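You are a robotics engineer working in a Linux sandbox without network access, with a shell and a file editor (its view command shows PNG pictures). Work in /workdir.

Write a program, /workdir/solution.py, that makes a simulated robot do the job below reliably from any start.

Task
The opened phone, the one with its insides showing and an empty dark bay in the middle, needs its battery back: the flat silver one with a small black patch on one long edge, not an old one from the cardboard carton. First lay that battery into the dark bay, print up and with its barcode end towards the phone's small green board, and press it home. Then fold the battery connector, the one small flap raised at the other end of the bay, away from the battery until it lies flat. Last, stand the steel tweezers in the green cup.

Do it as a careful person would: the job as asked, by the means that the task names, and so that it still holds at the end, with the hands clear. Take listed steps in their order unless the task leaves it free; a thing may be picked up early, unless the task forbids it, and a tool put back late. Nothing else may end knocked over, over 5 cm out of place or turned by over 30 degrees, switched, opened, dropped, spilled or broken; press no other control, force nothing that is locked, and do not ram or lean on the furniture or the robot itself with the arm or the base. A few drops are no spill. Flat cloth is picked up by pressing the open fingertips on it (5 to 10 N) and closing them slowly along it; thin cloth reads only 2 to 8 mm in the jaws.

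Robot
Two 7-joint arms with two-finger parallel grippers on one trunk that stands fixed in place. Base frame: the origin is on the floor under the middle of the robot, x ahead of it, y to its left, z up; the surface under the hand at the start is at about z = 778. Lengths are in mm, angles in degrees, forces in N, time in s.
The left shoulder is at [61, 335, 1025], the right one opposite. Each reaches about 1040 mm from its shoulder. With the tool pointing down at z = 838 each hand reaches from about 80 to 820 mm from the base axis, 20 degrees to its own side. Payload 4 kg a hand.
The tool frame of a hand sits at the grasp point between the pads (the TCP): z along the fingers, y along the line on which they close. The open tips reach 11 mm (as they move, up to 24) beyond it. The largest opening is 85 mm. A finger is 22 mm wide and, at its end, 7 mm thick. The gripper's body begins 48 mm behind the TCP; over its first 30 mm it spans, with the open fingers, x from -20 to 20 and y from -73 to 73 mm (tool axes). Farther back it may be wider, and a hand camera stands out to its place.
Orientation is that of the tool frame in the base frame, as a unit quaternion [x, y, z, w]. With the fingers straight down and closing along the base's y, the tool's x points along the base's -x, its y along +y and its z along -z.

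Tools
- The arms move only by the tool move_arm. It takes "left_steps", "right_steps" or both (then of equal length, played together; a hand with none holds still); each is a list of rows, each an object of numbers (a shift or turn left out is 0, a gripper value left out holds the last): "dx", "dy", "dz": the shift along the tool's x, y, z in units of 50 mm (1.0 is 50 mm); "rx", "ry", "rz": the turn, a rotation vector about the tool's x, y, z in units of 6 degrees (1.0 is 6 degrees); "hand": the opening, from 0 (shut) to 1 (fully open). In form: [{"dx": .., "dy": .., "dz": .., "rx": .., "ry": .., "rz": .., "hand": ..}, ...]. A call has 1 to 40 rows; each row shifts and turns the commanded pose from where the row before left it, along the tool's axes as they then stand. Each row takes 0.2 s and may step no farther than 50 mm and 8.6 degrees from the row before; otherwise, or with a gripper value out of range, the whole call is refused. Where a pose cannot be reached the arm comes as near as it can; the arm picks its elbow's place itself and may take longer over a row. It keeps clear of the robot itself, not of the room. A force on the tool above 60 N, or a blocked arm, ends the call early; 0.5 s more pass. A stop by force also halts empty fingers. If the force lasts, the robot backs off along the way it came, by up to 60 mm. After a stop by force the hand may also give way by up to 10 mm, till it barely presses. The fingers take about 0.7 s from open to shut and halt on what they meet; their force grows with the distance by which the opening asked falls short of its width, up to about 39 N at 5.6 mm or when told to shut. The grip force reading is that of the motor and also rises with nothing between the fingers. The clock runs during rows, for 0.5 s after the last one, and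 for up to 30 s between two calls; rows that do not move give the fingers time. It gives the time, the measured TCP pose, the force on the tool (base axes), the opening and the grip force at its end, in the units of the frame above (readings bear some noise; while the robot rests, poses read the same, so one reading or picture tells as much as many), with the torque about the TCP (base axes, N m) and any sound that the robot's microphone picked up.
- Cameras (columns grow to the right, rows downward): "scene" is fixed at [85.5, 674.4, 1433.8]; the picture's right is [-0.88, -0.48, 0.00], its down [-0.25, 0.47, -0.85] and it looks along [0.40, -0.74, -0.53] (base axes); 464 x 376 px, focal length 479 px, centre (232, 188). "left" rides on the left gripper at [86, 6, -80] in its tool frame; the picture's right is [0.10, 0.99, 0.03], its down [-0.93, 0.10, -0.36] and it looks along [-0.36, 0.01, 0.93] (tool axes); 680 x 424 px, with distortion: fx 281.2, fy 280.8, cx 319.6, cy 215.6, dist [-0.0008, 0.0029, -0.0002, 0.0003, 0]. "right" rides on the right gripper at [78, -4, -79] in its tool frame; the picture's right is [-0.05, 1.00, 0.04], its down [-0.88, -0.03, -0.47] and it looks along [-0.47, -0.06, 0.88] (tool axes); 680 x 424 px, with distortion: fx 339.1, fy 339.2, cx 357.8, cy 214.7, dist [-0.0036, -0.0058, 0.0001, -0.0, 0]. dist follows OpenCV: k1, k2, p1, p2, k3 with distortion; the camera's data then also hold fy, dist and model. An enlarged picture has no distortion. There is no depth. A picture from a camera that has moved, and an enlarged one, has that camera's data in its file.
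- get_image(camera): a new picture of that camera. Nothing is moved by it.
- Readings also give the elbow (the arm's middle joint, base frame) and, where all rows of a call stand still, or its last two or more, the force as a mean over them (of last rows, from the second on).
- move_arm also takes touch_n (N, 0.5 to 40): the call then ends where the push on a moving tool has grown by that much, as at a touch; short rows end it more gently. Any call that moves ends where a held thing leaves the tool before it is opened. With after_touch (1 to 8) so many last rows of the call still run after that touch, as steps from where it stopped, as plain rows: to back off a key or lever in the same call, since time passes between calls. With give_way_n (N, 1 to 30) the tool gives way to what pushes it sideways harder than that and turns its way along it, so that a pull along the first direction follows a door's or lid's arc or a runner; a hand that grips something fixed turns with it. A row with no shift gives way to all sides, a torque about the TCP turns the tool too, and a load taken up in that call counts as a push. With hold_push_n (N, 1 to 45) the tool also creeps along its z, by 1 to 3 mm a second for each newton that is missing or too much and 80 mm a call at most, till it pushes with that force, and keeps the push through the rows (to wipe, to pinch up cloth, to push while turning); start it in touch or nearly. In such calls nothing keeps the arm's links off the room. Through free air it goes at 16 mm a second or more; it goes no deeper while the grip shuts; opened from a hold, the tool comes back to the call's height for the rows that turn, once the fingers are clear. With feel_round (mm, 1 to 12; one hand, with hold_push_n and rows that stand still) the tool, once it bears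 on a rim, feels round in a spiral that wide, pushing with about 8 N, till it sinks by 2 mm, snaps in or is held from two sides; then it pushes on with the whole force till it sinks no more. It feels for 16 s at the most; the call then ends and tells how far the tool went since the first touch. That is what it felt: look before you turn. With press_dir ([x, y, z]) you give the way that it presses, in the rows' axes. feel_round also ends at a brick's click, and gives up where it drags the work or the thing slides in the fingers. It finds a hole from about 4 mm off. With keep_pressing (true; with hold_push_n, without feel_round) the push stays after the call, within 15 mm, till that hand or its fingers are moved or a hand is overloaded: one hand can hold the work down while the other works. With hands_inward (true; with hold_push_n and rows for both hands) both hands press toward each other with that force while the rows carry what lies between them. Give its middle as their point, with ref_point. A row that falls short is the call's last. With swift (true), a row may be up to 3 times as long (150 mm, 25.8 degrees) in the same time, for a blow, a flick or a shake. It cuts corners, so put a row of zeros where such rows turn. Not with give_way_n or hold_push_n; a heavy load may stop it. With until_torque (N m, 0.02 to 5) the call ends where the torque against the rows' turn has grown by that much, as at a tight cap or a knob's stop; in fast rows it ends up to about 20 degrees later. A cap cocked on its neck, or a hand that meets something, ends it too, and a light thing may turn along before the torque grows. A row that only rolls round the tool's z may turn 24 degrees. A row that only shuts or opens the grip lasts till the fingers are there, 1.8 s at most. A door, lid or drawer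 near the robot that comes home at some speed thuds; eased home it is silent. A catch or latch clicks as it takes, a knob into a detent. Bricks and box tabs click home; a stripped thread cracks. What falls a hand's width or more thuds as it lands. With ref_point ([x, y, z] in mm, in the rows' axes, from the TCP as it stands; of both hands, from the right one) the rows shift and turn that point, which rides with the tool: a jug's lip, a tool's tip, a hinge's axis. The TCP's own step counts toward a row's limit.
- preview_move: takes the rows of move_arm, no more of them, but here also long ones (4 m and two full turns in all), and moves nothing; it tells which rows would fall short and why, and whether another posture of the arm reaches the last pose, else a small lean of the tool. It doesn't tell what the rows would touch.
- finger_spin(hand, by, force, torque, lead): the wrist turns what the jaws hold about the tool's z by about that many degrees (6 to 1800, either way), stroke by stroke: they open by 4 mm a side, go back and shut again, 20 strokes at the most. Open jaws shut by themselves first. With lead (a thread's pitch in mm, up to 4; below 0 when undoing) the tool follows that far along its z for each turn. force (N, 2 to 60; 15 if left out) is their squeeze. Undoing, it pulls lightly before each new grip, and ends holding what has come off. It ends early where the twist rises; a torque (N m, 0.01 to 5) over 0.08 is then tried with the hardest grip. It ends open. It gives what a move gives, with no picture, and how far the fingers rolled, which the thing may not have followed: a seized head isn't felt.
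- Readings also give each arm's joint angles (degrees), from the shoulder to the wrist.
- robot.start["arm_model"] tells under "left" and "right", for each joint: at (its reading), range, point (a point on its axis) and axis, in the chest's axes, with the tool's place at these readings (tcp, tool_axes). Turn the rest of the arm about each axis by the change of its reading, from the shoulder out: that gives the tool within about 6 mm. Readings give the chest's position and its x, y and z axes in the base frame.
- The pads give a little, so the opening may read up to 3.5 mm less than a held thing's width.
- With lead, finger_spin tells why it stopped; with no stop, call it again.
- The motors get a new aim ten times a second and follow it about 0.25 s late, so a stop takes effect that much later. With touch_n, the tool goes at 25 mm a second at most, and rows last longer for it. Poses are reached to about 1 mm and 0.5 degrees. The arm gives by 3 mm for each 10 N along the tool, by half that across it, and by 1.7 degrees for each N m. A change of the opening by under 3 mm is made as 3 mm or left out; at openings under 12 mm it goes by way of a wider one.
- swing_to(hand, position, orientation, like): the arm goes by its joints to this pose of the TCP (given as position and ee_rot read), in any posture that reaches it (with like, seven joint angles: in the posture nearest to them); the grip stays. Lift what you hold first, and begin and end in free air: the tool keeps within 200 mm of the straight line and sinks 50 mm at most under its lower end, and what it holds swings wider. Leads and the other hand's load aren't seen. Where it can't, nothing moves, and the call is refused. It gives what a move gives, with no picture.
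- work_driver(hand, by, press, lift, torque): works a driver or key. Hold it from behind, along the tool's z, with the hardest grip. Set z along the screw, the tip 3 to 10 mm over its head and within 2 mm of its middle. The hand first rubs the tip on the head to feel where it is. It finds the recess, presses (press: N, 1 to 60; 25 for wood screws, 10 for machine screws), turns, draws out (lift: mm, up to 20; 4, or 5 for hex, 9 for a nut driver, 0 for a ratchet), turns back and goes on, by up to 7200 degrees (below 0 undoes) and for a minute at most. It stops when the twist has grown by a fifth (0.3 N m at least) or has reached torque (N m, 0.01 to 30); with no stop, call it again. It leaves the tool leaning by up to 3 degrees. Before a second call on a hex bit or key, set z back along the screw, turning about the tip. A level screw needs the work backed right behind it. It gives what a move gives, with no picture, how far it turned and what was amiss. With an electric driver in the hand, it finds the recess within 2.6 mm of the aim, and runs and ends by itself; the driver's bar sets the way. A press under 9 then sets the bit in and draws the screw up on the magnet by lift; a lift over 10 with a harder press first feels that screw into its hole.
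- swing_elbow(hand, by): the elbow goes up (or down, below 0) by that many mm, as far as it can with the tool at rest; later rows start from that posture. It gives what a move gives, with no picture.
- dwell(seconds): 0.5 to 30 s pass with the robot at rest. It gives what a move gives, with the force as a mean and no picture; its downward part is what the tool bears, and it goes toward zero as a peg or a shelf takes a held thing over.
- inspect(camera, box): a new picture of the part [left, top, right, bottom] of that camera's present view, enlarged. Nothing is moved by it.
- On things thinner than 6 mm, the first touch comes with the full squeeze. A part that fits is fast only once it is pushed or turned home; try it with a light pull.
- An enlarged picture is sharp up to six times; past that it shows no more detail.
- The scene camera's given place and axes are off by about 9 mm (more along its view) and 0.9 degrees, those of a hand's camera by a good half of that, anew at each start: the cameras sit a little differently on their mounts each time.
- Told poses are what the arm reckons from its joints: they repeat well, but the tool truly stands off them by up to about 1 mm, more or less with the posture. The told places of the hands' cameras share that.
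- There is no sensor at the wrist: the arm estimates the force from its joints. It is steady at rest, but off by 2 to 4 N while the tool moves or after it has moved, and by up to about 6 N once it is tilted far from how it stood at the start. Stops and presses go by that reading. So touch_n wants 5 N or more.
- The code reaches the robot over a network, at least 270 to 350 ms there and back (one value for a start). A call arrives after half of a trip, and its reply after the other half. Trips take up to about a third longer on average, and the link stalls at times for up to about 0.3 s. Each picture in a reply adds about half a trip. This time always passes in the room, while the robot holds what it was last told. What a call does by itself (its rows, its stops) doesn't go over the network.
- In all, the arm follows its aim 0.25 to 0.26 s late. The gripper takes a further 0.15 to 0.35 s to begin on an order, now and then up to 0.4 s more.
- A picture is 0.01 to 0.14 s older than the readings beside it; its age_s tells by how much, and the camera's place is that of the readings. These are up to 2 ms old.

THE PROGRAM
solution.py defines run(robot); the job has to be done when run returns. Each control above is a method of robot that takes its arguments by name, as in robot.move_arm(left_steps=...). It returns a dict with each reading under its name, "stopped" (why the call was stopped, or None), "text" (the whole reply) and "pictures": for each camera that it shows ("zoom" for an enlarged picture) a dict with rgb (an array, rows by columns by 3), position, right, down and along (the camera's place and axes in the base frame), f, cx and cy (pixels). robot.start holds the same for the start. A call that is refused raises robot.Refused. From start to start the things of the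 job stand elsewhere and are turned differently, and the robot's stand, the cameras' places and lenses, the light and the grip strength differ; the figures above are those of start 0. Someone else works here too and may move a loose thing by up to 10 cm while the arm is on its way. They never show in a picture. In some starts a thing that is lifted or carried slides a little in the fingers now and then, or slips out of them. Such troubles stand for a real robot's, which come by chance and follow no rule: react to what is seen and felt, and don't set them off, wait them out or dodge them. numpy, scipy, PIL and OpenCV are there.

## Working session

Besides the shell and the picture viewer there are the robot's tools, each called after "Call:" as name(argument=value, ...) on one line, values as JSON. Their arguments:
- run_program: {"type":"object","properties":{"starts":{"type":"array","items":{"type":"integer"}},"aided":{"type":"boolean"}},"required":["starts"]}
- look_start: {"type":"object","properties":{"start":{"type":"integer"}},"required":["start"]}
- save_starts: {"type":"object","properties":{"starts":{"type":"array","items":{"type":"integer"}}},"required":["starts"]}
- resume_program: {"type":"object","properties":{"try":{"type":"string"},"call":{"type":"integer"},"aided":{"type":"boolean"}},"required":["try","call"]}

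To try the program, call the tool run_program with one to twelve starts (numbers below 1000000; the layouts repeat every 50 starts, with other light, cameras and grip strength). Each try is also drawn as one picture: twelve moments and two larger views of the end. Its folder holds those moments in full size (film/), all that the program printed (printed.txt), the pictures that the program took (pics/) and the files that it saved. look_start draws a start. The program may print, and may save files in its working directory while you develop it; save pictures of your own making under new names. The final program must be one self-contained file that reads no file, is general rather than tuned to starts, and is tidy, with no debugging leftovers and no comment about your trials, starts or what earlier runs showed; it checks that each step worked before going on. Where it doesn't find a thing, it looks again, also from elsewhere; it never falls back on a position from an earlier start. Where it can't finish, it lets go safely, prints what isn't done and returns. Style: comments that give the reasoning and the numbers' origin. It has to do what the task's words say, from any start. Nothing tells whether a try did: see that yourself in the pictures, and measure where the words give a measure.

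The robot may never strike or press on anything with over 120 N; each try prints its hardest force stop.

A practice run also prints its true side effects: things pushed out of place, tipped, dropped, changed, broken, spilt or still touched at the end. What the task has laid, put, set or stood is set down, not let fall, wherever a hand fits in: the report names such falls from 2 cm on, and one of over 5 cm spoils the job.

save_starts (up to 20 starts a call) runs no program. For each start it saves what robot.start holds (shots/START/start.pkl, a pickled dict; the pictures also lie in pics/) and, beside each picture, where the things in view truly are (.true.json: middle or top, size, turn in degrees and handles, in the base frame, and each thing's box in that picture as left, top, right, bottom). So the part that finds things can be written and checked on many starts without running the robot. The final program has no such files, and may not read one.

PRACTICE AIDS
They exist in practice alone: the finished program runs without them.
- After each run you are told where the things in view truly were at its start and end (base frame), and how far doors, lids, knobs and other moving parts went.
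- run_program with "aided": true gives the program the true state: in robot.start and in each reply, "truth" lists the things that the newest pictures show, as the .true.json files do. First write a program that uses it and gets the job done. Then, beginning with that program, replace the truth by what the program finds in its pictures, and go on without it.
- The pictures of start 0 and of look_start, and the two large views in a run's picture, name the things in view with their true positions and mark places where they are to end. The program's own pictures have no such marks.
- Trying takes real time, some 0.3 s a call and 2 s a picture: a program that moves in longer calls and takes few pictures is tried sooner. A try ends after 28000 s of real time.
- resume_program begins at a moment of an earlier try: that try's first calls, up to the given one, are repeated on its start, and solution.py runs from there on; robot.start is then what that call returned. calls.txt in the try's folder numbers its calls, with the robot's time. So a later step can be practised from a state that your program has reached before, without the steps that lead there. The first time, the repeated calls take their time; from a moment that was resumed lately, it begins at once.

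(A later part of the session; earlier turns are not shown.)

```bash
cd /workdir; sed -n 20,175p runs/035_start23/log.txt | cut -c1-230
```

```text
#22 r t37 [403.1, 43.7, 796.1] F [-1.5, 0.1, 0.2] g 66.30 0.20 j [42 44 -9 92 9 45 32] stopped in row 23 (right hand): TOUCH's li
fit_phone view23 <403.02 43.26 784.74 y-93.47 t0.00> -> <402.78 43.56 784.60 y-93.48 t0.00> (0.0s)
== lay_battery 0
#24 r t42 [419.5, 30.1, 1022.3] F [-1.4, -1.1, -0.3] g 66.30 0.00 j [25 33 -36 72 19 81 120]
#25 r t44 [419.7, 30.1, 1022.3] F [-0.9, -0.8, 0.7] g 85.30 0.10 j [25 33 -36 72 19 81 120]
match_sketch view26 -> [(np.float32(0.86911154), <387.00 -63.23 778.04 y-85.00 t0.00>), (np.float32(0.55776936), <374.00 -63.00 778.04 y90.00 t0.00>), (np.float32(0.4582433), <585.00 125.00 778.04 y180.00 t0.00>), (np.float32(0.44
fit_battery view27 <387.00 -63.23 778.04 y-85.00 t0.00> -> <387.27 -63.63 777.37 y-86.04 t0.28> (0.1s)
== pick_battery <387.27 -63.63 777.37 y-86.04 t0.28> {'along': 0}
#28 r t50 [386.4, -63.4, 840.1] F [0.1, 0.7, 0.4] g 68.40 0.10 j [32 31 -10 108 9 42 46]
fit_battery view29 <387.27 -63.63 777.37 y-86.04 t0.28> -> <386.62 -63.34 776.83 y-86.00 t0.11> (0.0s)
#30 r t51 [386.8, -64.0, 803.4] F [-0.7, -1.2, 1.2] g 68.40 0.10 j [32 36 -10 110 10 36 46]
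fit_battery view31 <386.62 -63.34 776.83 y-86.00 t0.11> -> <386.80 -63.41 776.97 y-85.98 t0.11> (0.0s)
#32 r t53 [387.2, -63.0, 796.8] F [-0.2, -0.3, 0.2] g 68.10 0.00 j [32 36 -10 110 10 34 46]
#33 r t56 [387.1, -62.9, 789.9] F [-1.2, -0.2, 2.3] g 68.40 0.20 j [32 37 -10 110 10 33 46] stopped in row 9 (right hand): TOUCH's lin
#34 r t57 [387.2, -62.9, 790.0] F [-1.0, -0.3, 1.4] g 68.40 0.00 j [32 37 -10 110 10 34 46]
#35 r t59 [387.8, -62.8, 791.5] F [0.9, 0.4, 3.3] g 61.90 8.60 j [32 37 -10 110 10 34 46]
TRUTH phone battery [387.0, -64.0, 775.0] -> [386.0, -64.0, 791.0] -86.00 0
#36 r t60 [387.0, -63.1, 807.9] F [-0.9, -0.1, -0.6] g 61.90 21.00 j [32 35 -10 110 10 36 46]
= pick_battery <-0.60 0.00 14.52 y179.95 t0.24>
TRUTH phone battery [386.0, -64.0, 791.0] -> [400.0, 26.0, 781.0] -86.00 0
#37 r t63 [401.6, 27.7, 808.7] F [0.0, -0.2, -1.0] g 68.90 0.60 j [41 41 -8 95 8 44 35] stopped in row 9 (right hand): the held thing left the tool; the commanded pose is now the measured one
SETBACK a move was cut short: stopped in row 9 (right hand): the held thing left the tool; the commanded pose is now the measured one
== let_go
#38 r t64 [401.7, 27.3, 809.1] F [-0.7, 0.0, -1.2] g 77.50 0.00 j [41 41 -8 95 8 44 35]
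#39 r t66 [401.8, 27.8, 852.4] F [-1.5, -0.3, -0.5] g 77.50 0.10 j [40 37 -9 93 7 50 35]
== lay_battery 1
#40 r t70 [438.9, 40.3, 838.3] F [-2.1, -0.8, -0.2] g 77.50 0.00 j [26 46 -33 85 28 57 110]
#41 r t71 [438.8, 40.2, 838.3] F [-2.2, -0.7, -0.2] g 85.30 0.20 j [26 46 -33 85 28 56 110]
fit_phone view42 <402.78 43.56 778.04 y-93.48 t0.00> -> <402.94 43.32 777.96 y-93.47 t0.00> (0.0s)
#43 r t74 [361.3, 27.2, 1023.0] F [0.0, -0.2, -1.5] g 85.30 0.10 j [24 28 -41 81 19 78 114]
#44 r t75 [361.6, 27.4, 1022.5] F [0.2, -0.2, -1.4] g 85.30 0.10 j [24 28 -41 81 19 78 114]
match_sketch view45 -> [(np.float32(0.8290789), <402.19 26.75 778.04 y-85.00 t0.00>), (np.float32(0.54511124), <389.10 25.70 778.04 y90.00 t0.00>), (np.float32(0.44663918), <409.01 14.99 778.04 y-50.00 t0.00>), (np.float32(0.43734
fit_battery view46 <402.19 26.75 778.04 y-85.00 t0.00> -> <400.31 26.60 783.71 y-86.26 t0.21> (0.0s)
#47 r t79 [438.4, 41.1, 837.1] F [-0.9, 0.2, -0.3] g 85.30 0.10 j [26 46 -32 85 28 57 111]
#48 r t80 [438.4, 41.1, 837.6] F [-0.6, 0.4, -0.3] g 85.30 0.00 j [26 46 -32 85 28 57 111]
fit_phone view49 <402.94 43.32 777.96 y-93.47 t0.00> -> <402.62 43.52 777.86 y-93.46 t0.00> (0.0s)
match_sketch view49 -> [(np.float32(0.7879485), <399.81 25.69 779.66 y-85.00 t0.00>), (np.float32(0.49369022), <387.89 24.15 779.66 y95.00 t0.00>), (np.float32(0.44406208), <406.75 13.99 779.66 y-50.00 t0.00>), (np.float32(0.42776
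fit_battery view49 <399.81 25.69 779.66 y-85.00 t0.00> -> <399.77 26.50 782.53 y-86.23 t0.21> (0.0s)
== seat_misses <399.77 26.50 782.53 y-86.23 t0.21>
= seat_misses [[22.32 -6.49 2.71] [14.6 -6.98 2.75] [21.7 3.36 2.99] [13.98 2.87 3.03]]
== push_battery [[22.32 -6.49 2.71] [14.6 -6.98 2.75] [21.7 3.36 2.99] [13.98 2.87 3.03]]
#50 r t84 [375.9, -26.0, 811.7] F [0.0, -0.8, 0.5] g 0.00 28.50 j [22 40 -32 105 30 43 106]
#51 r t86 [376.2, -26.1, 803.3] F [-0.2, 1.0, 0.0] g 0.00 28.70 j [23 41 -31 106 30 42 106]
#52 r t88 [376.4, -26.0, 803.6] F [-0.1, 0.9, 0.0] g 0.00 28.30 j [23 41 -31 106 30 42 106]
TRUTH opened phone [403.0, 64.0, 776.0] -> [405.0, 70.0, 776.0] -94.00 0
TRUTH phone battery [400.0, 26.0, 781.0] -> [403.0, 45.0, 780.0] -95.00 2
#53 r t94 [379.1, 1.2, 804.6] F [-1.2, -0.6, -0.7] g 0.00 29.50 j [26 43 -31 102 30 44 104]
#54 r t95 [378.6, 0.6, 837.5] F [-0.2, -1.3, -0.5] g 0.00 28.70 j [24 40 -34 100 28 49 106]
#55 r t97 [438.5, 41.3, 838.0] F [-1.1, -1.5, -1.2] g 0.00 28.90 j [27 46 -31 85 26 57 112]
#56 r t99 [438.7, 41.3, 838.0] F [-1.1, -1.5, -1.2] g 84.80 0.00 j [27 46 -31 85 27 57 112]
fit_phone view57 <402.62 43.52 777.86 y-93.46 t0.00> -> <404.06 49.68 777.80 y-93.68 t0.00> (0.0s)
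SETBACK the phone is no longer where it was
#58 r t102 [360.9, 27.8, 1021.9] F [-0.4, 0.3, 0.1] g 84.80 0.10 j [25 28 -39 81 18 78 115]
#59 r t103 [360.9, 27.8, 1022.2] F [-0.2, -0.1, 0.1] g 84.80 0.10 j [25 28 -39 81 18 78 115]
match_sketch view60 -> [(np.float32(0.5337001), <408.10 49.20 778.04 y-90.00 t0.00>), (np.float32(0.41662648), <386.87 55.94 778.04 y-110.00 t0.00>), (np.float32(0.41450068), <428.29 52.31 778.04 y-70.00 t0.00>), (np.float32(0.339
fit_phone view61 <408.10 49.20 778.04 y-90.00 t0.00> -> <404.70 49.84 778.70 y-93.66 t0.00> (0.0s)
#62 r t107 [440.3, 48.4, 837.4] F [1.2, -2.8, -0.1] g 84.80 0.10 j [27 47 -32 83 27 58 111]
#63 r t108 [440.4, 48.1, 838.1] F [1.0, -2.6, 0.0] g 84.80 0.00 j [27 47 -32 83 27 58 111]
fit_phone view64 <404.70 49.84 778.04 y-93.66 t0.00> -> <404.04 49.28 777.87 y-93.68 t0.00> (0.0s)
match_sketch view64 -> [(np.float32(0.74808735), <403.66 45.30 779.67 y-95.00 t0.00>), (np.float32(0.4781522), <390.04 44.48 779.67 y85.00 t0.00>), (np.float32(0.42718437), <407.40 32.56 779.67 y-60.00 t0.00>), (np.float32(0.35486
fit_battery view64 <403.66 45.30 779.67 y-95.00 t0.00> -> <403.50 44.52 781.33 y-94.65 t2.33> (0.1s)
== seat_misses <403.50 44.52 781.33 y-94.65 t2.33>
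= seat_misses [[5.3 0.44 0.07] [6.34 0.43 0.07] [5.23 -0.89 3.25] [6.27 -0.9 3.25]]
== push_battery [[5.3 0.44 0.07] [6.34 0.43 0.07] [5.23 -0.89 3.25] [6.27 -0.9 3.25]]
#65 r t112 [401.0, -5.8, 811.7] F [0.1, -1.1, -0.9] g 0.00 28.70 j [24 43 -31 99 30 46 107]
#66 r t114 [400.9, -6.0, 803.7] F [-0.2, -0.8, -1.1] g 0.00 29.60 j [24 44 -31 99 30 45 107]
TRUTH opened phone [405.0, 70.0, 776.0] -> [405.0, 77.0, 776.0] -93.00 0
TRUTH phone battery [403.0, 45.0, 780.0] -> [403.0, 51.0, 780.0] -94.00 2
#67 r t117 [401.5, 5.5, 804.1] F [-0.9, 0.0, -0.3] g 0.00 28.90 j [25 44 -31 98 30 46 106]
#68 r t118 [401.3, 5.2, 837.5] F [0.2, -0.2, -1.5] g 0.00 29.30 j [24 41 -33 96 28 51 108]
#69 r t120 [440.3, 47.0, 837.6] F [-0.7, 0.8, -2.0] g 0.00 29.40 j [26 47 -33 84 28 58 111]
#70 r t122 [440.5, 46.9, 837.6] F [-0.5, 0.4, -2.0] g 85.30 0.00 j [26 47 -33 84 28 57 111]
fit_phone view71 <404.04 49.28 777.87 y-93.68 t0.00> -> <404.09 55.62 778.24 y-93.22 t0.00> (0.0s)
SETBACK the phone is no longer where it was
#72 r t125 [361.9, 26.4, 1022.9] F [-1.4, -0.8, -0.2] g 85.30 0.10 j [24 28 -41 81 19 78 114]
#73 r t126 [362.2, 26.7, 1022.5] F [-1.5, -0.7, -0.2] g 85.30 0.10 j [24 28 -41 81 19 78 114]
match_sketch view74 -> [(np.float32(0.5325668), <408.10 55.20 778.04 y-90.00 t0.00>), (np.float32(0.42140126), <428.16 57.06 778.04 y-70.00 t0.00>), (np.float32(0.41146412), <386.10 62.61 778.04 y-110.00 t0.00>), (np.float32(0.348
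fit_phone view75 <408.10 55.20 778.04 y-90.00 t0.00> -> <404.82 55.58 778.54 y-93.21 t0.00> (0.0s)
#76 r t130 [440.5, 53.9, 837.6] F [-1.9, -0.8, -1.1] g 85.30 0.10 j [27 48 -32 82 27 58 111]
#77 r t131 [440.8, 53.7, 837.8] F [-2.6, -0.9, -1.0] g 85.30 0.10 j [27 48 -32 82 27 58 111]
fit_phone view78 <404.82 55.58 778.04 y-93.21 t0.00> -> <404.09 55.78 778.02 y-93.21 t0.00> (0.0s)
match_sketch view78 -> [(np.float32(0.7573929), <402.64 50.28 779.82 y-90.00 t0.00>), (np.float32(0.48612732), <390.08 50.99 779.82 y85.00 t0.00>), (np.float32(0.43418747), <406.70 40.36 779.82 y-60.00 t0.00>), (np.float32(0.37431
fit_battery view78 <402.64 50.28 779.82 y-90.00 t0.00> -> <403.61 51.01 781.44 y-94.19 t2.32> (0.1s)
== seat_misses <403.61 51.01 781.44 y-94.19 t2.32>
= seat_misses [[5.31 0.47 0.03] [6.36 0.46 0.04] [5.23 -0.87 3.21] [6.28 -0.88 3.21]]
== push_battery [[5.31 0.47 0.03] [6.36 0.46 0.04] [5.23 -0.87 3.21] [6.28 -0.88 3.21]]
#79 r t135 [401.2, 0.3, 811.0] F [0.1, 0.4, 0.3] g 0.00 26.10 j [24 43 -32 98 29 47 108]
#80 r t137 [401.5, 0.4, 804.1] F [0.0, -1.0, 0.1] g 0.00 26.60 j [24 44 -31 98 30 46 108]
#81 r t138 [400.4, 0.5, 803.3] F [0.9, -0.7, 0.5] g 0.00 26.40 j [24 44 -31 98 30 46 107]
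#82 r t139 [401.5, 0.7, 804.3] F [0.8, -1.8, -0.8] g 0.00 26.60 j [25 44 -31 99 30 46 106]
#83 r t140 [400.8, 1.0, 803.6] F [-1.3, -2.0, -0.7] g 0.00 26.40 j [25 44 -31 98 30 46 107]
TRUTH opened phone [405.0, 77.0, 776.0] -> [405.0, 83.0, 776.0] -93.00 0
TRUTH phone battery [403.0, 51.0, 780.0] -> [404.0, 57.0, 780.0] -94.00 2
#84 r t144 [401.1, 11.7, 803.9] F [0.5, -3.4, 0.0] g 0.00 26.40 j [26 45 -31 96 30 47 107]
#85 r t145 [401.9, 11.8, 837.6] F [-0.1, -0.4, -1.5] g 0.00 26.60 j [24 42 -33 95 28 52 108]
#86 r t146 [439.8, 53.6, 837.3] F [-0.6, -0.4, -1.1] g 0.00 26.10 j [27 48 -33 82 28 58 111]
#87 r t148 [440.0, 53.4, 837.8] F [-0.3, -0.6, -1.2] g 85.30 0.00 j [27 48 -33 82 28 58 110]
fit_phone view88 <404.09 55.78 778.02 y-93.21 t0.00> -> <404.34 61.67 778.05 y-92.63 t0.00> (0.0s)
SETBACK the phone is no longer where it was
#89 r t151 [361.9, 27.2, 1022.4] F [-0.3, -0.8, -0.4] g 85.30 0.10 j [25 28 -40 81 18 77 115]
#90 r t152 [361.9, 27.3, 1022.3] F [-0.3, -0.6, -0.4] g 85.30 0.00 j [25 28 -40 81 18 78 115]
match_sketch view91 -> [(np.float32(0.537506), <406.60 61.20 778.04 y-90.00 t0.00>), (np.float32(0.4217883), <428.93 63.72 778.04 y-70.00 t0.00>), (np.float32(0.41699237), <384.82 67.86 778.04 y-110.00 t0.00>), (np.float32(0.35437
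fit_phone view92 <406.60 61.20 778.04 y-90.00 t0.00> -> <404.72 61.78 778.51 y-92.60 t0.00> (0.0s)
#93 r t156 [440.5, 59.5, 838.4] F [-0.3, -0.2, -0.6] g 85.30 0.00 j [28 48 -32 82 28 58 111]
#94 r t158 [440.5, 59.5, 838.8] F [-0.2, -0.3, -0.7] g 85.30 0.10 j [28 48 -32 82 28 58 111]
fit_phone view95 <404.72 61.78 778.04 y-92.60 t0.00> -> <404.23 61.64 777.97 y-92.62 t0.00> (0.0s)
match_sketch view95 -> [(np.float32(0.7660404), <402.78 56.14 779.77 y-90.00 t0.00>), (np.float32(0.473705), <390.78 55.64 779.77 y90.00 t0.00>), (np.float32(0.42490783), <406.83 46.21 779.77 y-60.00 t0.00>), (np.float32(0.3383878
fit_battery view95 <402.78 56.14 779.77 y-90.00 t0.00> -> <403.80 56.84 781.41 y-93.58 t2.23> (0.1s)
== seat_misses <403.80 56.84 781.41 y-93.58 t2.23>
= seat_misses [[5.33 0.45 0.1] [6.37 0.44 0.11] [5.26 -0.87 3.15] [6.29 -0.88 3.16]]
== push_battery [[5.33 0.45 0.1] [6.37 0.44 0.11] [5.26 -0.87 3.15] [6.29 -0.88 3.16]]
#96 r t161 [401.9, 5.9, 811.7] F [-1.0, -0.4, -0.5] g 0.00 29.70 j [24 44 -32 97 30 47 108]
#97 r t163 [401.8, 6.0, 804.2] F [0.0, -1.2, 0.8] g 0.00 28.70 j [25 45 -31 97 30 47 108]
TRUTH opened phone [405.0, 83.0, 776.0] -> [405.0, 88.0, 776.0] -92.00 0
TRUTH phone battery [404.0, 57.0, 780.0] -> [404.0, 62.0, 780.0] -93.00 2
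#98 r t167 [402.7, 17.2, 804.2] F [0.1, -1.1, -0.8] g 0.00 28.60 j [26 45 -31 96 30 48 107]
#99 r t168 [402.1, 16.9, 837.5] F [-1.0, -1.1, -2.2] g 0.00 28.50 j [25 42 -33 94 28 52 109]
#100 r t169 [440.6, 59.6, 837.5] F [-0.7, -0.7, -0.3] g 0.00 29.30 j [28 48 -33 81 28 59 111]
#101 r t172 [440.5, 59.3, 837.8] F [-0.8, -0.4, -0.6] g 85.30 0.10 j [28 48 -33 81 28 59 111]
fit_phone view102 <404.23 61.64 777.97 y-92.62 t0.00> -> <404.69 67.10 778.00 y-92.05 t0.00> (0.0s)
SETBACK the phone is no longer where it was
#103 r t175 [361.6, 27.3, 1022.9] F [0.2, -1.1, -1.6] g 85.30 0.00 j [25 28 -40 81 18 77 115]
#104 r t176 [361.8, 27.7, 1022.5] F [0.0, -1.1, -1.5] g 85.30 0.30 j [25 28 -39 81 18 78 115]
match_sketch view105 -> [(np.float32(0.5417914), <406.60 67.20 778.04 y-90.00 t0.00>), (np.float32(0.43845662), <428.29 69.87 778.04 y-70.00 t0.00>), (np.float32(0.4188446), <385.47 74.01 778.04 y-110.00 t0.00>), (np.float32(0.356
fit_phone view106 <406.60 67.20 778.04 y-90.00 t0.00> -> <405.19 67.22 778.31 y-92.03 t0.00> (0.0s)
#107 r t180 [441.0, 65.9, 837.8] F [-1.5, -0.6, -1.4] g 85.30 0.10 j [29 49 -32 80 28 60 112]
#108 r t181 [441.1, 65.7, 838.1] F [-1.8, -0.4, -1.4] g 85.30 0.10 j [29 49 -32 80 28 59 112]
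fit_phone view109 <405.19 67.22 778.04 y-92.03 t0.00> -> <404.66 67.13 777.84 y-92.04 t0.00> (0.0s)
match_sketch view109 -> [(np.float32(0.77112395), <403.20 61.63 779.64 y-90.00 t0.00>), (np.float32(0.46737552), <391.20 61.13 779.64 y90.00 t0.00>), (np.float32(0.425588), <407.25 51.70 779.64 y-60.00 t0.00>), (np.float32(0.33955
fit_battery view109 <403.20 61.63 779.64 y-90.00 t0.00> -> <404.29 62.35 781.25 y-93.02 t2.31> (0.1s)
== seat_misses <404.29 62.35 781.25 y-93.02 t2.31>
= seat_misses [[5.3 0.47 0.03] [6.35 0.47 0.04] [5.23 -0.87 3.19] [6.28 -0.88 3.2]]
== push_battery [[5.3 0.47 0.03] [6.35 0.47 0.04] [5.23 -0.87 3.19] [6.28 -0.88 3.2]]
#110 r t185 [402.5, 11.9, 811.8] F [-0.3, -1.1, -1.1] g 0.00 28.40 j [26 44 -32 96 30 48 108]
#111 r t187 [403.0, 11.8, 803.6] F [-0.1, -0.6, 0.1] g 0.00 27.90 j [26 45 -31 96 30 47 108]
#112 r t190 [403.7, 19.9, 803.7] F [-1.4, -4.7, 0.1] g 0.00 28.20 j [26 46 -31 95 30 48 108]
#113 r t191 [402.9, 22.6, 837.9] F [-1.3, -0.7, -0.9] g 0.00 28.20 j [25 43 -33 93 28 52 109]
#114 r t193 [441.1, 65.8, 837.4] F [0.2, -0.6, -1.6] g 0.00 28.20 j [28 49 -33 80 28 59 111]
#115 r t195 [441.1, 65.5, 837.4] F [-0.7, -0.7, -0.7] g 85.30 0.10 j [28 49 -33 80 28 59 111]
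fit_phone view116 <404.66 67.13 777.84 y-92.04 t0.00> -> <406.29 69.40 778.07 y-90.98 t0.00> (0.0s)
match_sketch view116 -> [(np.float32(0.7292976), <403.31 65.40 779.87 y-90.00 t0.00>), (np.float32(0.46897584), <391.31 64.90 779.87 y90.00 t0.00>), (np.float32(0.38926545), <406.82 54.52 779.87 y-60.00 t0.00>), (np.float32(0.3145
fit_battery view116 <403.31 65.40 779.87 y-90.00 t0.00> -> <404.19 66.27 782.24 y-95.26 t2.73> (0.1s)
== seat_misses <404.19 66.27 782.24 y-95.26 t2.73>
= seat_misses [[1.98 0.97 1.6] [6.62 0.77 0.] [1.7 -4.88 4.74] [6.34 -5.07 3.14]]
== push_battery [[1.98 0.97 1.6] [6.62 0.77 0.] [1.7 -4.88 4.74] [6.34 -5.07 3.14]]
#117 r t199 [427.0, 13.5, 811.9] F [0.1, -0.8, -0.3] g 0.00 18.50 j [24 46 -31 92 29 50 112]
#118 r t200 [427.3, 13.4, 804.2] F [-1.4, 0.0, 0.5] g 0.00 19.00 j [24 47 -31 93 29 49 112]
#119 r t204 [427.4, 19.5, 803.8] F [0.1, -2.5, 1.1] g 0.00 18.80 j [25 47 -31 91 29 50 112] stopped in row 12 (right hand): TOUCH's li
#120 r t205 [427.1, 20.2, 837.6] F [-0.8, -0.4, 0.1] g 0.00 18.60 j [24 44 -33 90 28 54 113]
SETBACK the battery does not lie in the bay
== let_go
#121 r t206 [427.5, 20.2, 852.4] F [-0.8, -0.7, -1.1] g 0.00 18.90 j [24 43 -33 89 27 56 114]
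== lay_battery 2
#122 r t208 [441.5, 69.2, 837.8] F [-1.4, -0.1, -0.1] g 0.00 18.70 j [29 49 -32 80 28 60 113]
#123 r t210 [441.8, 69.2, 837.7] F [0.4, -0.9, -0.1] g 84.80 0.10 j [29 49 -32 80 28 60 113]
fit_phone view124 <406.29 69.40 778.07 y-90.98 t0.00> -> <406.85 69.17 777.84 y-90.18 t0.00> (0.0s)
```

```bash
cd /workdir; sed -n 175,260p runs/035_start23/log.txt | grep -v "^#\|match_sketch\|fit_phone\|== seat" | cut -c1-200; echo ======; grep -v "^#\|match_sketch\|fit_phone\|== seat\|fit_mount\|fit_battery" runs/035_start28/log.txt | cut -c1-200
```

```text
fit_battery view128 <406.60 65.70 778.04 y-90.00 t0.00> -> <404.80 66.67 783.53 y-95.09 t2.67> (0.1s)
== pick_battery <404.80 66.67 783.53 y-95.09 t2.67> {'along': 14}
fit_battery view130 <404.80 66.67 783.53 y-95.09 t2.67> -> <404.99 67.14 782.16 y-95.07 t2.57> (0.0s)
fit_battery view132 <404.99 67.14 782.16 y-95.07 t2.57> -> <404.97 67.34 782.08 y-95.04 t2.55> (0.0s)
TRUTH phone battery [405.0, 66.0, 781.0] -> [404.0, 66.0, 792.0] -94.00 3
= pick_battery <13.34 0.00 15.93 y-179.88 t0.45>
TRUTH phone battery [404.0, 66.0, 792.0] -> [406.0, 51.0, 792.0] -89.00 0
TRUTH phone battery [406.0, 51.0, 792.0] -> [406.0, 51.0, 780.0] -91.00 3
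SETBACK dropped on purpose
== let_go
== lay_battery 3
SETBACK the phone is no longer where it was
fit_battery view155 <407.20 51.20 778.04 y-90.00 t0.00> -> <406.86 50.84 783.12 y-90.68 t2.77> (0.1s)
fit_battery view158 <407.09 51.24 779.82 y-90.00 t0.00> -> <406.87 50.91 781.74 y-90.69 t2.76> (0.1s)
= seat_misses [[18.6 0.19 0.03] [19.16 0.19 0.04] [18.5 -0.53 3.81] [19.07 -0.53 3.82]]
== push_battery [[18.6 0.19 0.03] [19.16 0.19 0.04] [18.5 -0.53 3.81] [19.07 -0.53 3.82]]
TRUTH phone battery [406.0, 51.0, 780.0] -> [407.0, 70.0, 778.0] -90.00 0
fit_battery view165 <405.56 70.80 779.79 y-90.00 t0.00> -> <407.11 70.24 779.83 y-90.30 t0.14> (0.1s)
= seat_misses [[-0.51 0.13 -0.03] [-0.37 0.13 -0.06] [-0.51 -0.04 0.15] [-0.37 -0.04 0.12]]
== press_battery 0
== press (6, 6) snap
= press 1.64
== press (16, 24, 32, 40, 48) snap
= press 1.74
fit_battery view175 <407.29 70.00 779.79 y-90.14 t0.00> -> <407.05 69.66 779.93 y-90.24 t0.08> (0.0s)
= seat_misses [[0.29 -0.17 0.09] [0.39 -0.17 0.09] [0.29 -0.31 0.2] [0.39 -0.31 0.2]]
== fold_connector 0
== press (6, 10, 14, 18) click
= press 0.23
======
== calibrate 0
== lay_battery 0
== pick_battery <413.36 -19.81 781.50 y90.17 t0.13> {'along': 0}
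SETBACK a move was cut short: stopped in row 4 (right hand): the held thing left the tool; the commanded pose is now the measured one
== let_go
== lay_battery 1
== pick_battery <411.19 -19.68 782.20 y89.12 t0.08> {'along': 0}
TRUTH phone battery [412.0, -20.0, 779.0] -> [412.0, -19.0, 796.0] 89.00 0
= pick_battery <-0.14 0.00 14.32 y179.97 t0.08>
== place_battery <-0.14 0.00 14.32 y179.97 t0.08>
TRUTH phone battery [412.0, -19.0, 796.0] -> [426.0, 82.0, 797.0] -92.00 0
TRUTH phone battery [426.0, 82.0, 797.0] -> [424.0, 54.0, 797.0] -92.00 0
TRUTH phone battery [424.0, 54.0, 797.0] -> [422.0, 77.0, 785.0] -90.00 0
SETBACK a move was cut short: stopped in row 5 (right hand): the held thing left the tool; the commanded pose is now the measured one
== let_go
== lay_battery 2
SETBACK the phone is no longer where it was
= seat_misses [[9.91 -3.7 2.79] [8.28 -3.72 2.72] [9.88 -1.62 3.05] [8.26 -1.64 2.99]]
== push_battery [[9.91 -3.7 2.79] [8.28 -3.72 2.72] [9.88 -1.62 3.05] [8.26 -1.64 2.99]]
TRUTH opened phone [426.0, 106.0, 780.0] -> [426.0, 113.0, 780.0] -94.00 0
TRUTH phone battery [422.0, 77.0, 785.0] -> [423.0, 87.0, 785.0] -92.00 1
SETBACK the phone is no longer where it was
= seat_misses [[6.75 -1.93 2.43] [5.11 -2. -0.1] [6.65 0.29 5.55] [5.01 0.21 3.02]]
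== push_battery [[6.75 -1.93 2.43] [5.11 -2. -0.1] [6.65 0.29 5.55] [5.01 0.21 3.02]]
TRUTH opened phone [426.0, 113.0, 780.0] -> [427.0, 120.0, 780.0] -95.00 0
TRUTH phone battery [423.0, 87.0, 785.0] -> [424.0, 94.0, 785.0] -93.00 3
SETBACK the phone is no longer where it was
= seat_misses [[6.74 -1.94 2.43] [4.68 -2.02 -0.05] [6.63 0.82 5.56] [4.57 0.73 3.08]]
== push_battery [[6.74 -1.94 2.43] [4.68 -2.02 -0.05] [6.63 0.82 5.56] [4.57 0.73 3.08]]
TRUTH opened phone [427.0, 120.0, 780.0] -> [429.0, 126.0, 780.0] -97.00 0
TRUTH phone battery [424.0, 94.0, 785.0] -> [425.0, 100.0, 785.0] -95.00 3
SETBACK the phone is no longer where it was
= seat_misses [[6.75 -1.97 2.48] [4.83 -2.05 -0.03] [6.65 0.61 5.57] [4.73 0.53 3.06]]
== push_battery [[6.75 -1.97 2.48] [4.83 -2.05 -0.03] [6.65 0.61 5.57] [4.73 0.53 3.06]]
TRUTH phone battery [425.0, 100.0, 785.0] -> [425.0, 104.0, 785.0] -95.00 2
= seat_misses [[6.76 -1.98 2.42] [5.34 -2.05 -0.08] [6.67 -0.04 5.58] [5.25 -0.1 3.08]]
== push_battery [[6.76 -1.98 2.42] [5.34 -2.05 -0.08] [6.67 -0.04 5.58] [5.25 -0.1 3.08]]
= seat_misses [[6.79 -1.93 2.44] [4.9 -2.01 -0.06] [6.69 0.61 5.57] [4.8 0.53 3.08]]
== push_battery [[6.79 -1.93 2.44] [4.9 -2.01 -0.06] [6.69 0.61 5.57] [4.8 0.53 3.08]]
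SETBACK the battery does not lie in the bay
== let_go
== lay_battery 3
== pick_battery <425.65 103.35 787.72 y-95.66 t3.29> {'along': -14}
SETBACK the battery is not in the fingers
== let_go
== lay_battery 4
= seat_misses [[5.73 0.25 0.07] [5.74 0.25 -0.07] [5.66 0.24 3.31] [5.67 0.24 3.16]]
== push_battery [[5.73 0.25 0.07] [5.74 0.25 -0.07] [5.66 0.24 3.31] [5.67 0.24 3.16]]
TRUTH phone battery [427.0, 103.0, 784.0] -> [428.0, 108.0, 782.0] -97.00 0
= seat_misses [[0.09 -0.22 0.02] [-0.12 -0.22 -0.11] [0.09 0.05 0.26] [-0.12 0.05 0.13]]
== press_battery 0
== press (6, 6) snap
= press 1.57
== press (16, 24, 32, 40, 48) snap
= press 1.67
= seat_misses [[0.41 -0.35 0.17] [0.18 -0.35 0.01] [0.41 -0.05 0.33] [0.18 -0.05 0.17]]
== fold_connector 0
== press (6, 10, 14, 18) click
= press 0.24
flap_is_flat view198 <427.33 106.70 781.77 y-97.05 t0.00> -> True (0.0s)
```

```bash
cd /workdir; for f in runs/*/log.txt; do if grep -q "== push_battery" $f; then echo "--- $f"; grep "= seat_misses\|== push_battery\|SETBACK\|== pick_battery\|== lay_battery\|TRUTH opened" $f | awk '/== push_battery/{print; p=1; next} p&&/= seat_misses/&&!/==/{print "     ->" $0; p=0} /TRUTH opened/{print}' | cut -c1-130; fi; done | tail -150
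```

```text
     ->= seat_misses [[-0.12 0.02 0.09] [0.52 -0.05 2.86] [-0.12 -0.79 0.14] [0.51 -0.86 2.91]]
== push_battery [[-0.12 0.02 0.09] [0.52 -0.05 2.86] [-0.12 -0.79 0.14] [0.51 -0.86 2.91]]
     ->= seat_misses [[-0.14 0.08 0.04] [0.54 0.01 2.83] [-0.15 -0.8 0.14] [0.54 -0.87 2.93]]
== push_battery [[-0.14 0.08 0.04] [0.54 0.01 2.83] [-0.15 -0.8 0.14] [0.54 -0.87 2.93]]
     ->= seat_misses [[-0.15 0.05 0.01] [0.53 -0.02 2.84] [-0.15 -0.81 0.08] [0.52 -0.88 2.91]]
== push_battery [[-0.15 0.05 0.01] [0.53 -0.02 2.84] [-0.15 -0.81 0.08] [0.52 -0.88 2.91]]
     ->= seat_misses [[-0.1 0.05 0.02] [0.56 -0.02 2.86] [-0.1 -0.79 0.02] [0.56 -0.86 2.85]]
== push_battery [[-0.1 0.05 0.02] [0.56 -0.02 2.86] [-0.1 -0.79 0.02] [0.56 -0.86 2.85]]
     ->= seat_misses [[-0.12 0.01 0.15] [0.52 -0.06 2.94] [-0.12 -0.8 0.12] [0.52 -0.87 2.9]]
== push_battery [[-0.12 0.01 0.15] [0.52 -0.06 2.94] [-0.12 -0.8 0.12] [0.52 -0.87 2.9]]
     ->= seat_misses [[-0.13 0.05 0.11] [0.54 -0.02 2.9] [-0.14 -0.81 0.13] [0.53 -0.87 2.92]]
== push_battery [[-0.13 0.05 0.11] [0.54 -0.02 2.9] [-0.14 -0.81 0.13] [0.53 -0.87 2.92]]
     ->= seat_misses [[-0.14 -0.04 -0.09] [0.52 -0.12 2.96] [-0.15 -0.89 0.01] [0.52 -0.97 3.05]]
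== push_battery [[-0.14 -0.04 -0.09] [0.52 -0.12 2.96] [-0.15 -0.89 0.01] [0.52 -0.97 3.05]]
     ->= seat_misses [[-0.12 0.02 0.1] [0.53 -0.05 2.91] [-0.12 -0.8 0.1] [0.52 -0.87 2.91]]
== push_battery [[-0.12 0.02 0.1] [0.53 -0.05 2.91] [-0.12 -0.8 0.1] [0.52 -0.87 2.91]]
     ->= seat_misses [[-0.13 0.06 0.] [0.54 -0.01 2.85] [-0.14 -0.81 0.05] [0.54 -0.88 2.89]]
== push_battery [[-0.13 0.06 0.] [0.54 -0.01 2.85] [-0.14 -0.81 0.05] [0.54 -0.88 2.89]]
     ->= seat_misses [[-0.13 0.05 0.1] [0.53 -0.02 2.86] [-0.13 -0.8 0.13] [0.53 -0.86 2.89]]
== push_battery [[-0.13 0.05 0.1] [0.53 -0.02 2.86] [-0.13 -0.8 0.13] [0.53 -0.86 2.89]]
     ->= seat_misses [[-0.13 0.06 0.06] [0.54 -0. 2.84] [-0.13 -0.79 0.09] [0.54 -0.86 2.86]]
== push_battery [[-0.13 0.06 0.06] [0.54 -0. 2.84] [-0.13 -0.79 0.09] [0.54 -0.86 2.86]]
     ->= seat_misses [[-0.11 0.05 0.1] [0.54 -0.02 2.9] [-0.11 -0.79 0.06] [0.54 -0.85 2.86]]
== push_battery [[-0.11 0.05 0.1] [0.54 -0.02 2.9] [-0.11 -0.79 0.06] [0.54 -0.85 2.86]]
     ->= seat_misses [[-0.14 0.04 0.1] [0.53 -0.02 2.9] [-0.14 -0.8 0.13] [0.52 -0.87 2.93]]
== push_battery [[-0.14 0.04 0.1] [0.53 -0.02 2.9] [-0.14 -0.8 0.13] [0.52 -0.87 2.93]]
     ->= seat_misses [[-0.17 0.07 0.04] [0.54 0.01 2.8] [-0.17 -0.83 0.19] [0.53 -0.9 2.95]]
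== push_battery [[-0.17 0.07 0.04] [0.54 0.01 2.8] [-0.17 -0.83 0.19] [0.53 -0.9 2.95]]
     ->= seat_misses [[-0.14 0.07 0.07] [0.54 0.01 2.83] [-0.15 -0.8 0.11] [0.53 -0.86 2.88]]
== push_battery [[-0.14 0.07 0.07] [0.54 0.01 2.83] [-0.15 -0.8 0.11] [0.53 -0.86 2.88]]
     ->= seat_misses [[0.02 -0.77 -0.18] [0.4 -0.92 4.01] [0.02 -1.23 -0.65] [0.4 -1.37 3.54]]
== push_battery [[0.02 -0.77 -0.18] [0.4 -0.92 4.01] [0.02 -1.23 -0.65] [0.4 -1.37 3.54]]
     ->= seat_misses [[-0.15 0.08 0.07] [0.55 0.01 2.83] [-0.15 -0.82 0.13] [0.55 -0.88 2.89]]
== push_battery [[-0.15 0.08 0.07] [0.55 0.01 2.83] [-0.15 -0.82 0.13] [0.55 -0.88 2.89]]
     ->= seat_misses [[-0.15 0.05 0.02] [0.53 -0.02 2.85] [-0.15 -0.82 0.12] [0.53 -0.89 2.95]]
== push_battery [[-0.15 0.05 0.02] [0.53 -0.02 2.85] [-0.15 -0.82 0.12] [0.53 -0.89 2.95]]
     ->= seat_misses [[-0.13 0.04 0.06] [0.52 -0.02 2.84] [-0.14 -0.8 0.12] [0.52 -0.86 2.9]]
== push_battery [[-0.13 0.04 0.06] [0.52 -0.02 2.84] [-0.14 -0.8 0.12] [0.52 -0.86 2.9]]
     ->= seat_misses [[-0.15 0.18 0.17] [0.54 0.12 2.69] [-0.15 -0.71 0.27] [0.54 -0.77 2.79]]
== push_battery [[-0.15 0.18 0.17] [0.54 0.12 2.69] [-0.15 -0.71 0.27] [0.54 -0.77 2.79]]
     ->= seat_misses [[-0.14 0.04 0.05] [0.52 -0.03 2.86] [-0.14 -0.81 0.12] [0.52 -0.88 2.93]]
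== push_battery [[-0.14 0.04 0.05] [0.52 -0.03 2.86] [-0.14 -0.81 0.12] [0.52 -0.88 2.93]]
     ->= seat_misses [[-0.14 -0.02 -0.05] [0.54 -0.09 2.95] [-0.15 -0.9 0.03] [0.54 -0.97 3.02]]
== push_battery [[-0.14 -0.02 -0.05] [0.54 -0.09 2.95] [-0.15 -0.9 0.03] [0.54 -0.97 3.02]]
     ->= seat_misses [[-0.1 0.03 0.08] [0.53 -0.03 2.89] [-0.1 -0.77 0.04] [0.53 -0.83 2.85]]
== push_battery [[-0.1 0.03 0.08] [0.53 -0.03 2.89] [-0.1 -0.77 0.04] [0.53 -0.83 2.85]]
     ->= seat_misses [[-0.15 0.07 0.06] [0.55 0. 2.81] [-0.15 -0.83 0.17] [0.55 -0.9 2.92]]
== push_battery [[-0.15 0.07 0.06] [0.55 0. 2.81] [-0.15 -0.83 0.17] [0.55 -0.9 2.92]]
     ->= seat_misses [[-0.11 0.02 0.12] [0.52 -0.05 2.9] [-0.12 -0.79 0.07] [0.52 -0.86 2.85]]
== push_battery [[-0.11 0.02 0.12] [0.52 -0.05 2.9] [-0.12 -0.79 0.07] [0.52 -0.86 2.85]]
     ->= seat_misses [[-0.13 0.17 0.18] [0.53 0.11 2.69] [-0.14 -0.67 0.23] [0.52 -0.73 2.75]]
== push_battery [[-0.13 0.17 0.18] [0.53 0.11 2.69] [-0.14 -0.67 0.23] [0.52 -0.73 2.75]]
     ->= seat_misses [[-0.12 0.04 0.04] [0.53 -0.03 2.83] [-0.12 -0.79 0.1] [0.53 -0.85 2.89]]
== push_battery [[-0.12 0.04 0.04] [0.53 -0.03 2.83] [-0.12 -0.79 0.1] [0.53 -0.85 2.89]]
     ->= seat_misses [[-0.12 -0.07 -0.] [0.52 -0.15 3.06] [-0.13 -0.89 -0.03] [0.51 -0.97 3.03]]
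== push_battery [[-0.12 -0.07 -0.] [0.52 -0.15 3.06] [-0.13 -0.89 -0.03] [0.51 -0.97 3.03]]
     ->= seat_misses [[-0.14 -0.06 0.06] [0.51 -0.13 3.] [-0.14 -0.89 0.08] [0.51 -0.96 3.02]]
== push_battery [[-0.14 -0.06 0.06] [0.51 -0.13 3.] [-0.14 -0.89 0.08] [0.51 -0.96 3.02]]
     ->= seat_misses [[-0.12 -0. 0.] [0.52 -0.08 2.91] [-0.12 -0.83 0.01] [0.52 -0.9 2.92]]
== push_battery [[-0.12 -0. 0.] [0.52 -0.08 2.91] [-0.12 -0.83 0.01] [0.52 -0.9 2.92]]
--- runs/013_start5/log.txt
TRUTH opened phone [453.0, 144.0, 777.0] -> [450.0, 145.0, 777.0] -92.00 0
== push_battery [[2.26 3.8 2.57] [0.3 3.77 2.97] [2.22 6.31 2.9] [0.25 6.28 3.31]]
     ->= seat_misses [[0.01 -0.49 0.] [0.23 -0.49 0.03] [0.01 -0.77 -0.15] [0.23 -0.77 -0.12]]
--- runs/013_start6/log.txt
== push_battery [[0.13 -0.02 2.66] [0.75 -0.08 -0.02] [0.13 -0.8 2.8] [0.75 -0.86 0.12]]
     ->= seat_misses [[0.31 -0.9 2.55] [0.59 -0.92 1.13] [0.31 -1.27 2.15] [0.59 -1.29 0.73]]
== push_battery [[0.31 -0.9 2.55] [0.59 -0.92 1.13] [0.31 -1.27 2.15] [0.59 -1.29 0.73]]
     ->= seat_misses [[0.3 -0.89 2.58] [0.59 -0.91 1.15] [0.3 -1.27 2.18] [0.59 -1.29 0.75]]
== push_battery [[0.3 -0.89 2.58] [0.59 -0.91 1.15] [0.3 -1.27 2.18] [0.59 -1.29 0.75]]
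     ->= seat_misses [[0.45 -0.97 -0.07] [0.46 -0.99 1.32] [0.45 -0.97 -0.65] [0.46 -0.99 0.75]]
== push_battery [[0.45 -0.97 -0.07] [0.46 -0.99 1.32] [0.45 -0.97 -0.65] [0.46 -0.99 0.75]]
     ->= seat_misses [[0.3 -0.14 0.06] [0.6 -0.14 0.1] [0.29 -0.52 0.04] [0.6 -0.52 0.09]]
--- runs/027_start22/log.txt
== push_battery [[0.01 -0.92 2.8] [-0.67 -0.99 -0.1] [0.01 -0.03 3.02] [-0.68 -0.11 0.12]]
     ->= seat_misses [[0.69 -0.08 -0.02] [0.51 -0.08 -0.11] [0.69 0.14 0.26] [0.51 0.14 0.17]]
--- runs/034_start20/log.txt
== push_battery [[18.59 -0.16 0.18] [17.53 -0.19 1.57] [18.49 1.1 3.98] [17.43 1.07 5.37]]
     ->= seat_misses [[-1.29 0.14 0.04] [-0.74 0.13 0.02] [-1.3 -0.57 0.18] [-0.74 -0.58 0.15]]
== push_battery [[-1.29 0.14 0.04] [-0.74 0.13 0.02] [-1.3 -0.57 0.18] [-0.74 -0.58 0.15]]
     ->= seat_misses [[-1.14 -0.06 0.04] [-0.62 -0.06 -0.02] [-1.14 -0.72 0.24] [-0.62 -0.73 0.18]]
--- runs/034_start21/log.txt
== push_battery [[18.37 0.07 -0.01] [18.56 0.07 -0.04] [18.28 -0.17 3.89] [18.47 -0.17 3.85]]
     ->= seat_misses [[-0.39 0.21 -0.02] [0.15 0.21 -0.07] [-0.39 -0.47 0.2] [0.14 -0.47 0.15]]
--- runs/034_start27/log.txt
== push_battery [[5.88 0.29 0.01] [6.72 0.28 -0.01] [5.81 -0.79 3.16] [6.65 -0.79 3.13]]
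     ->= seat_misses [[-1.18 -0.73 0.06] [-1.93 -0.74 -0.04] [-1.18 0.23 0.19] [-1.94 0.23 0.1]]
== push_battery [[-1.18 -0.73 0.06] [-1.93 -0.74 -0.04] [-1.18 0.23 0.19] [-1.94 0.23 0.1]]
     ->= seat_misses [[-0.93 -0.67 -0.05] [-1.66 -0.67 -0.09] [-0.94 0.26 0.19] [-1.66 0.25 0.15]]
== push_battery [[-0.93 -0.67 -0.05] [-1.66 -0.67 -0.09] [-0.94 0.26 0.19] [-1.66 0.25 0.15]]
     ->= seat_misses [[0.06 -0.37 0.01] [-0.43 -0.38 -0.03] [0.05 0.24 0.18] [-0.43 0.24 0.13]]
--- runs/035_start20/log.txt
== push_battery [[18.33 0.21 0.03] [18.46 0.21 -0.01] [18.24 0.05 3.95] [18.36 0.05 3.91]]
     ->= seat_misses [[-2.18 -0.65 0.01] [-2.31 -0.65 -0.01] [-2.18 -0.48 0.19] [-2.31 -0.48 0.16]]
== push_battery [[-2.18 -0.65 0.01] [-2.31 -0.65 -0.01] [-2.18 -0.48 0.19] [-2.31 -0.48 0.16]]
     ->= seat_misses [[-2.16 -0.66 0.] [-2.28 -0.66 -0.01] [-2.16 -0.5 0.18] [-2.28 -0.5 0.17]]
== push_battery [[-2.16 -0.66 0.] [-2.28 -0.66 -0.01] [-2.16 -0.5 0.18] [-2.28 -0.5 0.17]]
     ->= seat_misses [[-2.09 -0.62 0.02] [-2.19 -0.62 -0.06] [-2.09 -0.49 0.26] [-2.19 -0.49 0.18]]
== push_battery [[-2.09 -0.62 0.02] [-2.19 -0.62 -0.06] [-2.09 -0.49 0.26] [-2.19 -0.49 0.18]]
     ->= seat_misses [[-1.48 -0.44 0.09] [-1.48 -0.44 0.03] [-1.48 -0.43 0.2] [-1.48 -0.43 0.14]]
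== push_battery [[-1.48 -0.44 0.09] [-1.48 -0.44 0.03] [-1.48 -0.43 0.2] [-1.48 -0.43 0.14]]
     ->= seat_misses [[-1.14 -0.2 0.] [-0.97 -0.2 -0.03] [-1.14 -0.43 0.25] [-0.97 -0.43 0.21]]
--- runs/035_start23/log.txt
== push_battery [[22.32 -6.49 2.71] [14.6 -6.98 2.75] [21.7 3.36 2.99] [13.98 2.87 3.03]]
TRUTH opened phone [403.0, 64.0, 776.0] -> [405.0, 70.0, 776.0] -94.00 0
     ->= seat_misses [[5.3 0.44 0.07] [6.34 0.43 0.07] [5.23 -0.89 3.25] [6.27 -0.9 3.25]]
== push_battery [[5.3 0.44 0.07] [6.34 0.43 0.07] [5.23 -0.89 3.25] [6.27 -0.9 3.25]]
TRUTH opened phone [405.0, 70.0, 776.0] -> [405.0, 77.0, 776.0] -93.00 0
     ->= seat_misses [[5.31 0.47 0.03] [6.36 0.46 0.04] [5.23 -0.87 3.21] [6.28 -0.88 3.21]]
== push_battery [[5.31 0.47 0.03] [6.36 0.46 0.04] [5.23 -0.87 3.21] [6.28 -0.88 3.21]]
TRUTH opened phone [405.0, 77.0, 776.0] -> [405.0, 83.0, 776.0] -93.00 0
     ->= seat_misses [[5.33 0.45 0.1] [6.37 0.44 0.11] [5.26 -0.87 3.15] [6.29 -0.88 3.16]]
== push_battery [[5.33 0.45 0.1] [6.37 0.44 0.11] [5.26 -0.87 3.15] [6.29 -0.88 3.16]]
TRUTH opened phone [405.0, 83.0, 776.0] -> [405.0, 88.0, 776.0] -92.00 0
     ->= seat_misses [[5.3 0.47 0.03] [6.35 0.47 0.04] [5.23 -0.87 3.19] [6.28 -0.88 3.2]]
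== push_battery [[5.3 0.47 0.03] [6.35 0.47 0.04] [5.23 -0.87 3.19] [6.28 -0.88 3.2]]
     ->= seat_misses [[1.98 0.97 1.6] [6.62 0.77 0.] [1.7 -4.88 4.74] [6.34 -5.07 3.14]]
== push_battery [[1.98 0.97 1.6] [6.62 0.77 0.] [1.7 -4.88 4.74] [6.34 -5.07 3.14]]
     ->= seat_misses [[18.6 0.19 0.03] [19.16 0.19 0.04] [18.5 -0.53 3.81] [19.07 -0.53 3.82]]
== push_battery [[18.6 0.19 0.03] [19.16 0.19 0.04] [18.5 -0.53 3.81] [19.07 -0.53 3.82]]
     ->= seat_misses [[-0.51 0.13 -0.03] [-0.37 0.13 -0.06] [-0.51 -0.04 0.15] [-0.37 -0.04 0.12]]
--- runs/035_start24/log.txt
== push_battery [[20.32 -0.62 0.] [19.82 -0.62 -0.03] [20.22 0.02 3.9] [19.73 0.01 3.87]]
     ->= seat_misses [[-1.57 -0.72 0.02] [-1.9 -0.72 -0.11] [-1.57 -0.29 0.23] [-1.91 -0.29 0.1]]
== push_battery [[-1.57 -0.72 0.02] [-1.9 -0.72 -0.11] [-1.57 -0.29 0.23] [-1.91 -0.29 0.1]]
     ->= seat_misses [[-1.12 -0.49 0.03] [-1.28 -0.49 -0.07] [-1.12 -0.28 0.22] [-1.28 -0.28 0.12]]
== push_battery [[-1.12 -0.49 0.03] [-1.28 -0.49 -0.07] [-1.12 -0.28 0.22] [-1.28 -0.28 0.12]]
     ->= seat_misses [[-1.07 -0.52 -0.09] [-1.25 -0.52 -0.08] [-1.07 -0.29 0.19] [-1.25 -0.29 0.19]]
== push_battery [[-1.07 -0.52 -0.09] [-1.25 -0.52 -0.08] [-1.07 -0.29 0.19] [-1.25 -0.29 0.19]]
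     ->= seat_misses [[-1.08 -0.48 -0.03] [-1.24 -0.48 -0.15] [-1.08 -0.28 0.28] [-1.24 -0.28 0.16]]
== push_battery [[-1.08 -0.48 -0.03] [-1.24 -0.48 -0.15] [-1.08 -0.28 0.28] [-1.24 -0.28 0.16]]
     ->= seat_misses [[-0.73 -0.29 0.06] [-0.85 -0.29 -0.04] [-0.73 -0.13 0.21] [-0.85 -0.13 0.11]]
--- runs/035_start28/log.txt
== push_battery [[9.91 -3.7 2.79] [8.28 -3.72 2.72] [9.88 -1.62 3.05] [8.26 -1.64 2.99]]
TRUTH opened phone [426.0, 106.0, 780.0] -> [426.0, 113.0, 780.0] -94.00 0
     ->= seat_misses [[6.75 -1.93 2.43] [5.11 -2. -0.1] [6.65 0.29 5.55] [5.01 0.21 3.02]]
== push_battery [[6.75 -1.93 2.43] [5.11 -2. -0.1] [6.65 0.29 5.55] [5.01 0.21 3.02]]
TRUTH opened phone [426.0, 113.0, 780.0] -> [427.0, 120.0, 780.0] -95.00 0
     ->= seat_misses [[6.74 -1.94 2.43] [4.68 -2.02 -0.05] [6.63 0.82 5.56] [4.57 0.73 3.08]]
== push_battery [[6.74 -1.94 2.43] [4.68 -2.02 -0.05] [6.63 0.82 5.56] [4.57 0.73 3.08]]
TRUTH opened phone [427.0, 120.0, 780.0] -> [429.0, 126.0, 780.0] -97.00 0
     ->= seat_misses [[6.75 -1.97 2.48] [4.83 -2.05 -0.03] [6.65 0.61 5.57] [4.73 0.53 3.06]]
== push_battery [[6.75 -1.97 2.48] [4.83 -2.05 -0.03] [6.65 0.61 5.57] [4.73 0.53 3.06]]
     ->= seat_misses [[6.76 -1.98 2.42] [5.34 -2.05 -0.08] [6.67 -0.04 5.58] [5.25 -0.1 3.08]]
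== push_battery [[6.76 -1.98 2.42] [5.34 -2.05 -0.08] [6.67 -0.04 5.58] [5.25 -0.1 3.08]]
     ->= seat_misses [[6.79 -1.93 2.44] [4.9 -2.01 -0.06] [6.69 0.61 5.57] [4.8 0.53 3.08]]
== push_battery [[6.79 -1.93 2.44] [4.9 -2.01 -0.06] [6.69 0.61 5.57] [4.8 0.53 3.08]]
     ->= seat_misses [[5.73 0.25 0.07] [5.74 0.25 -0.07] [5.66 0.24 3.31] [5.67 0.24 3.16]]
== push_battery [[5.73 0.25 0.07] [5.74 0.25 -0.07] [5.66 0.24 3.31] [5.67 0.24 3.16]]
     ->= seat_misses [[0.09 -0.22 0.02] [-0.12 -0.22 -0.11] [0.09 0.05 0.26] [-0.12 0.05 0.13]]
```

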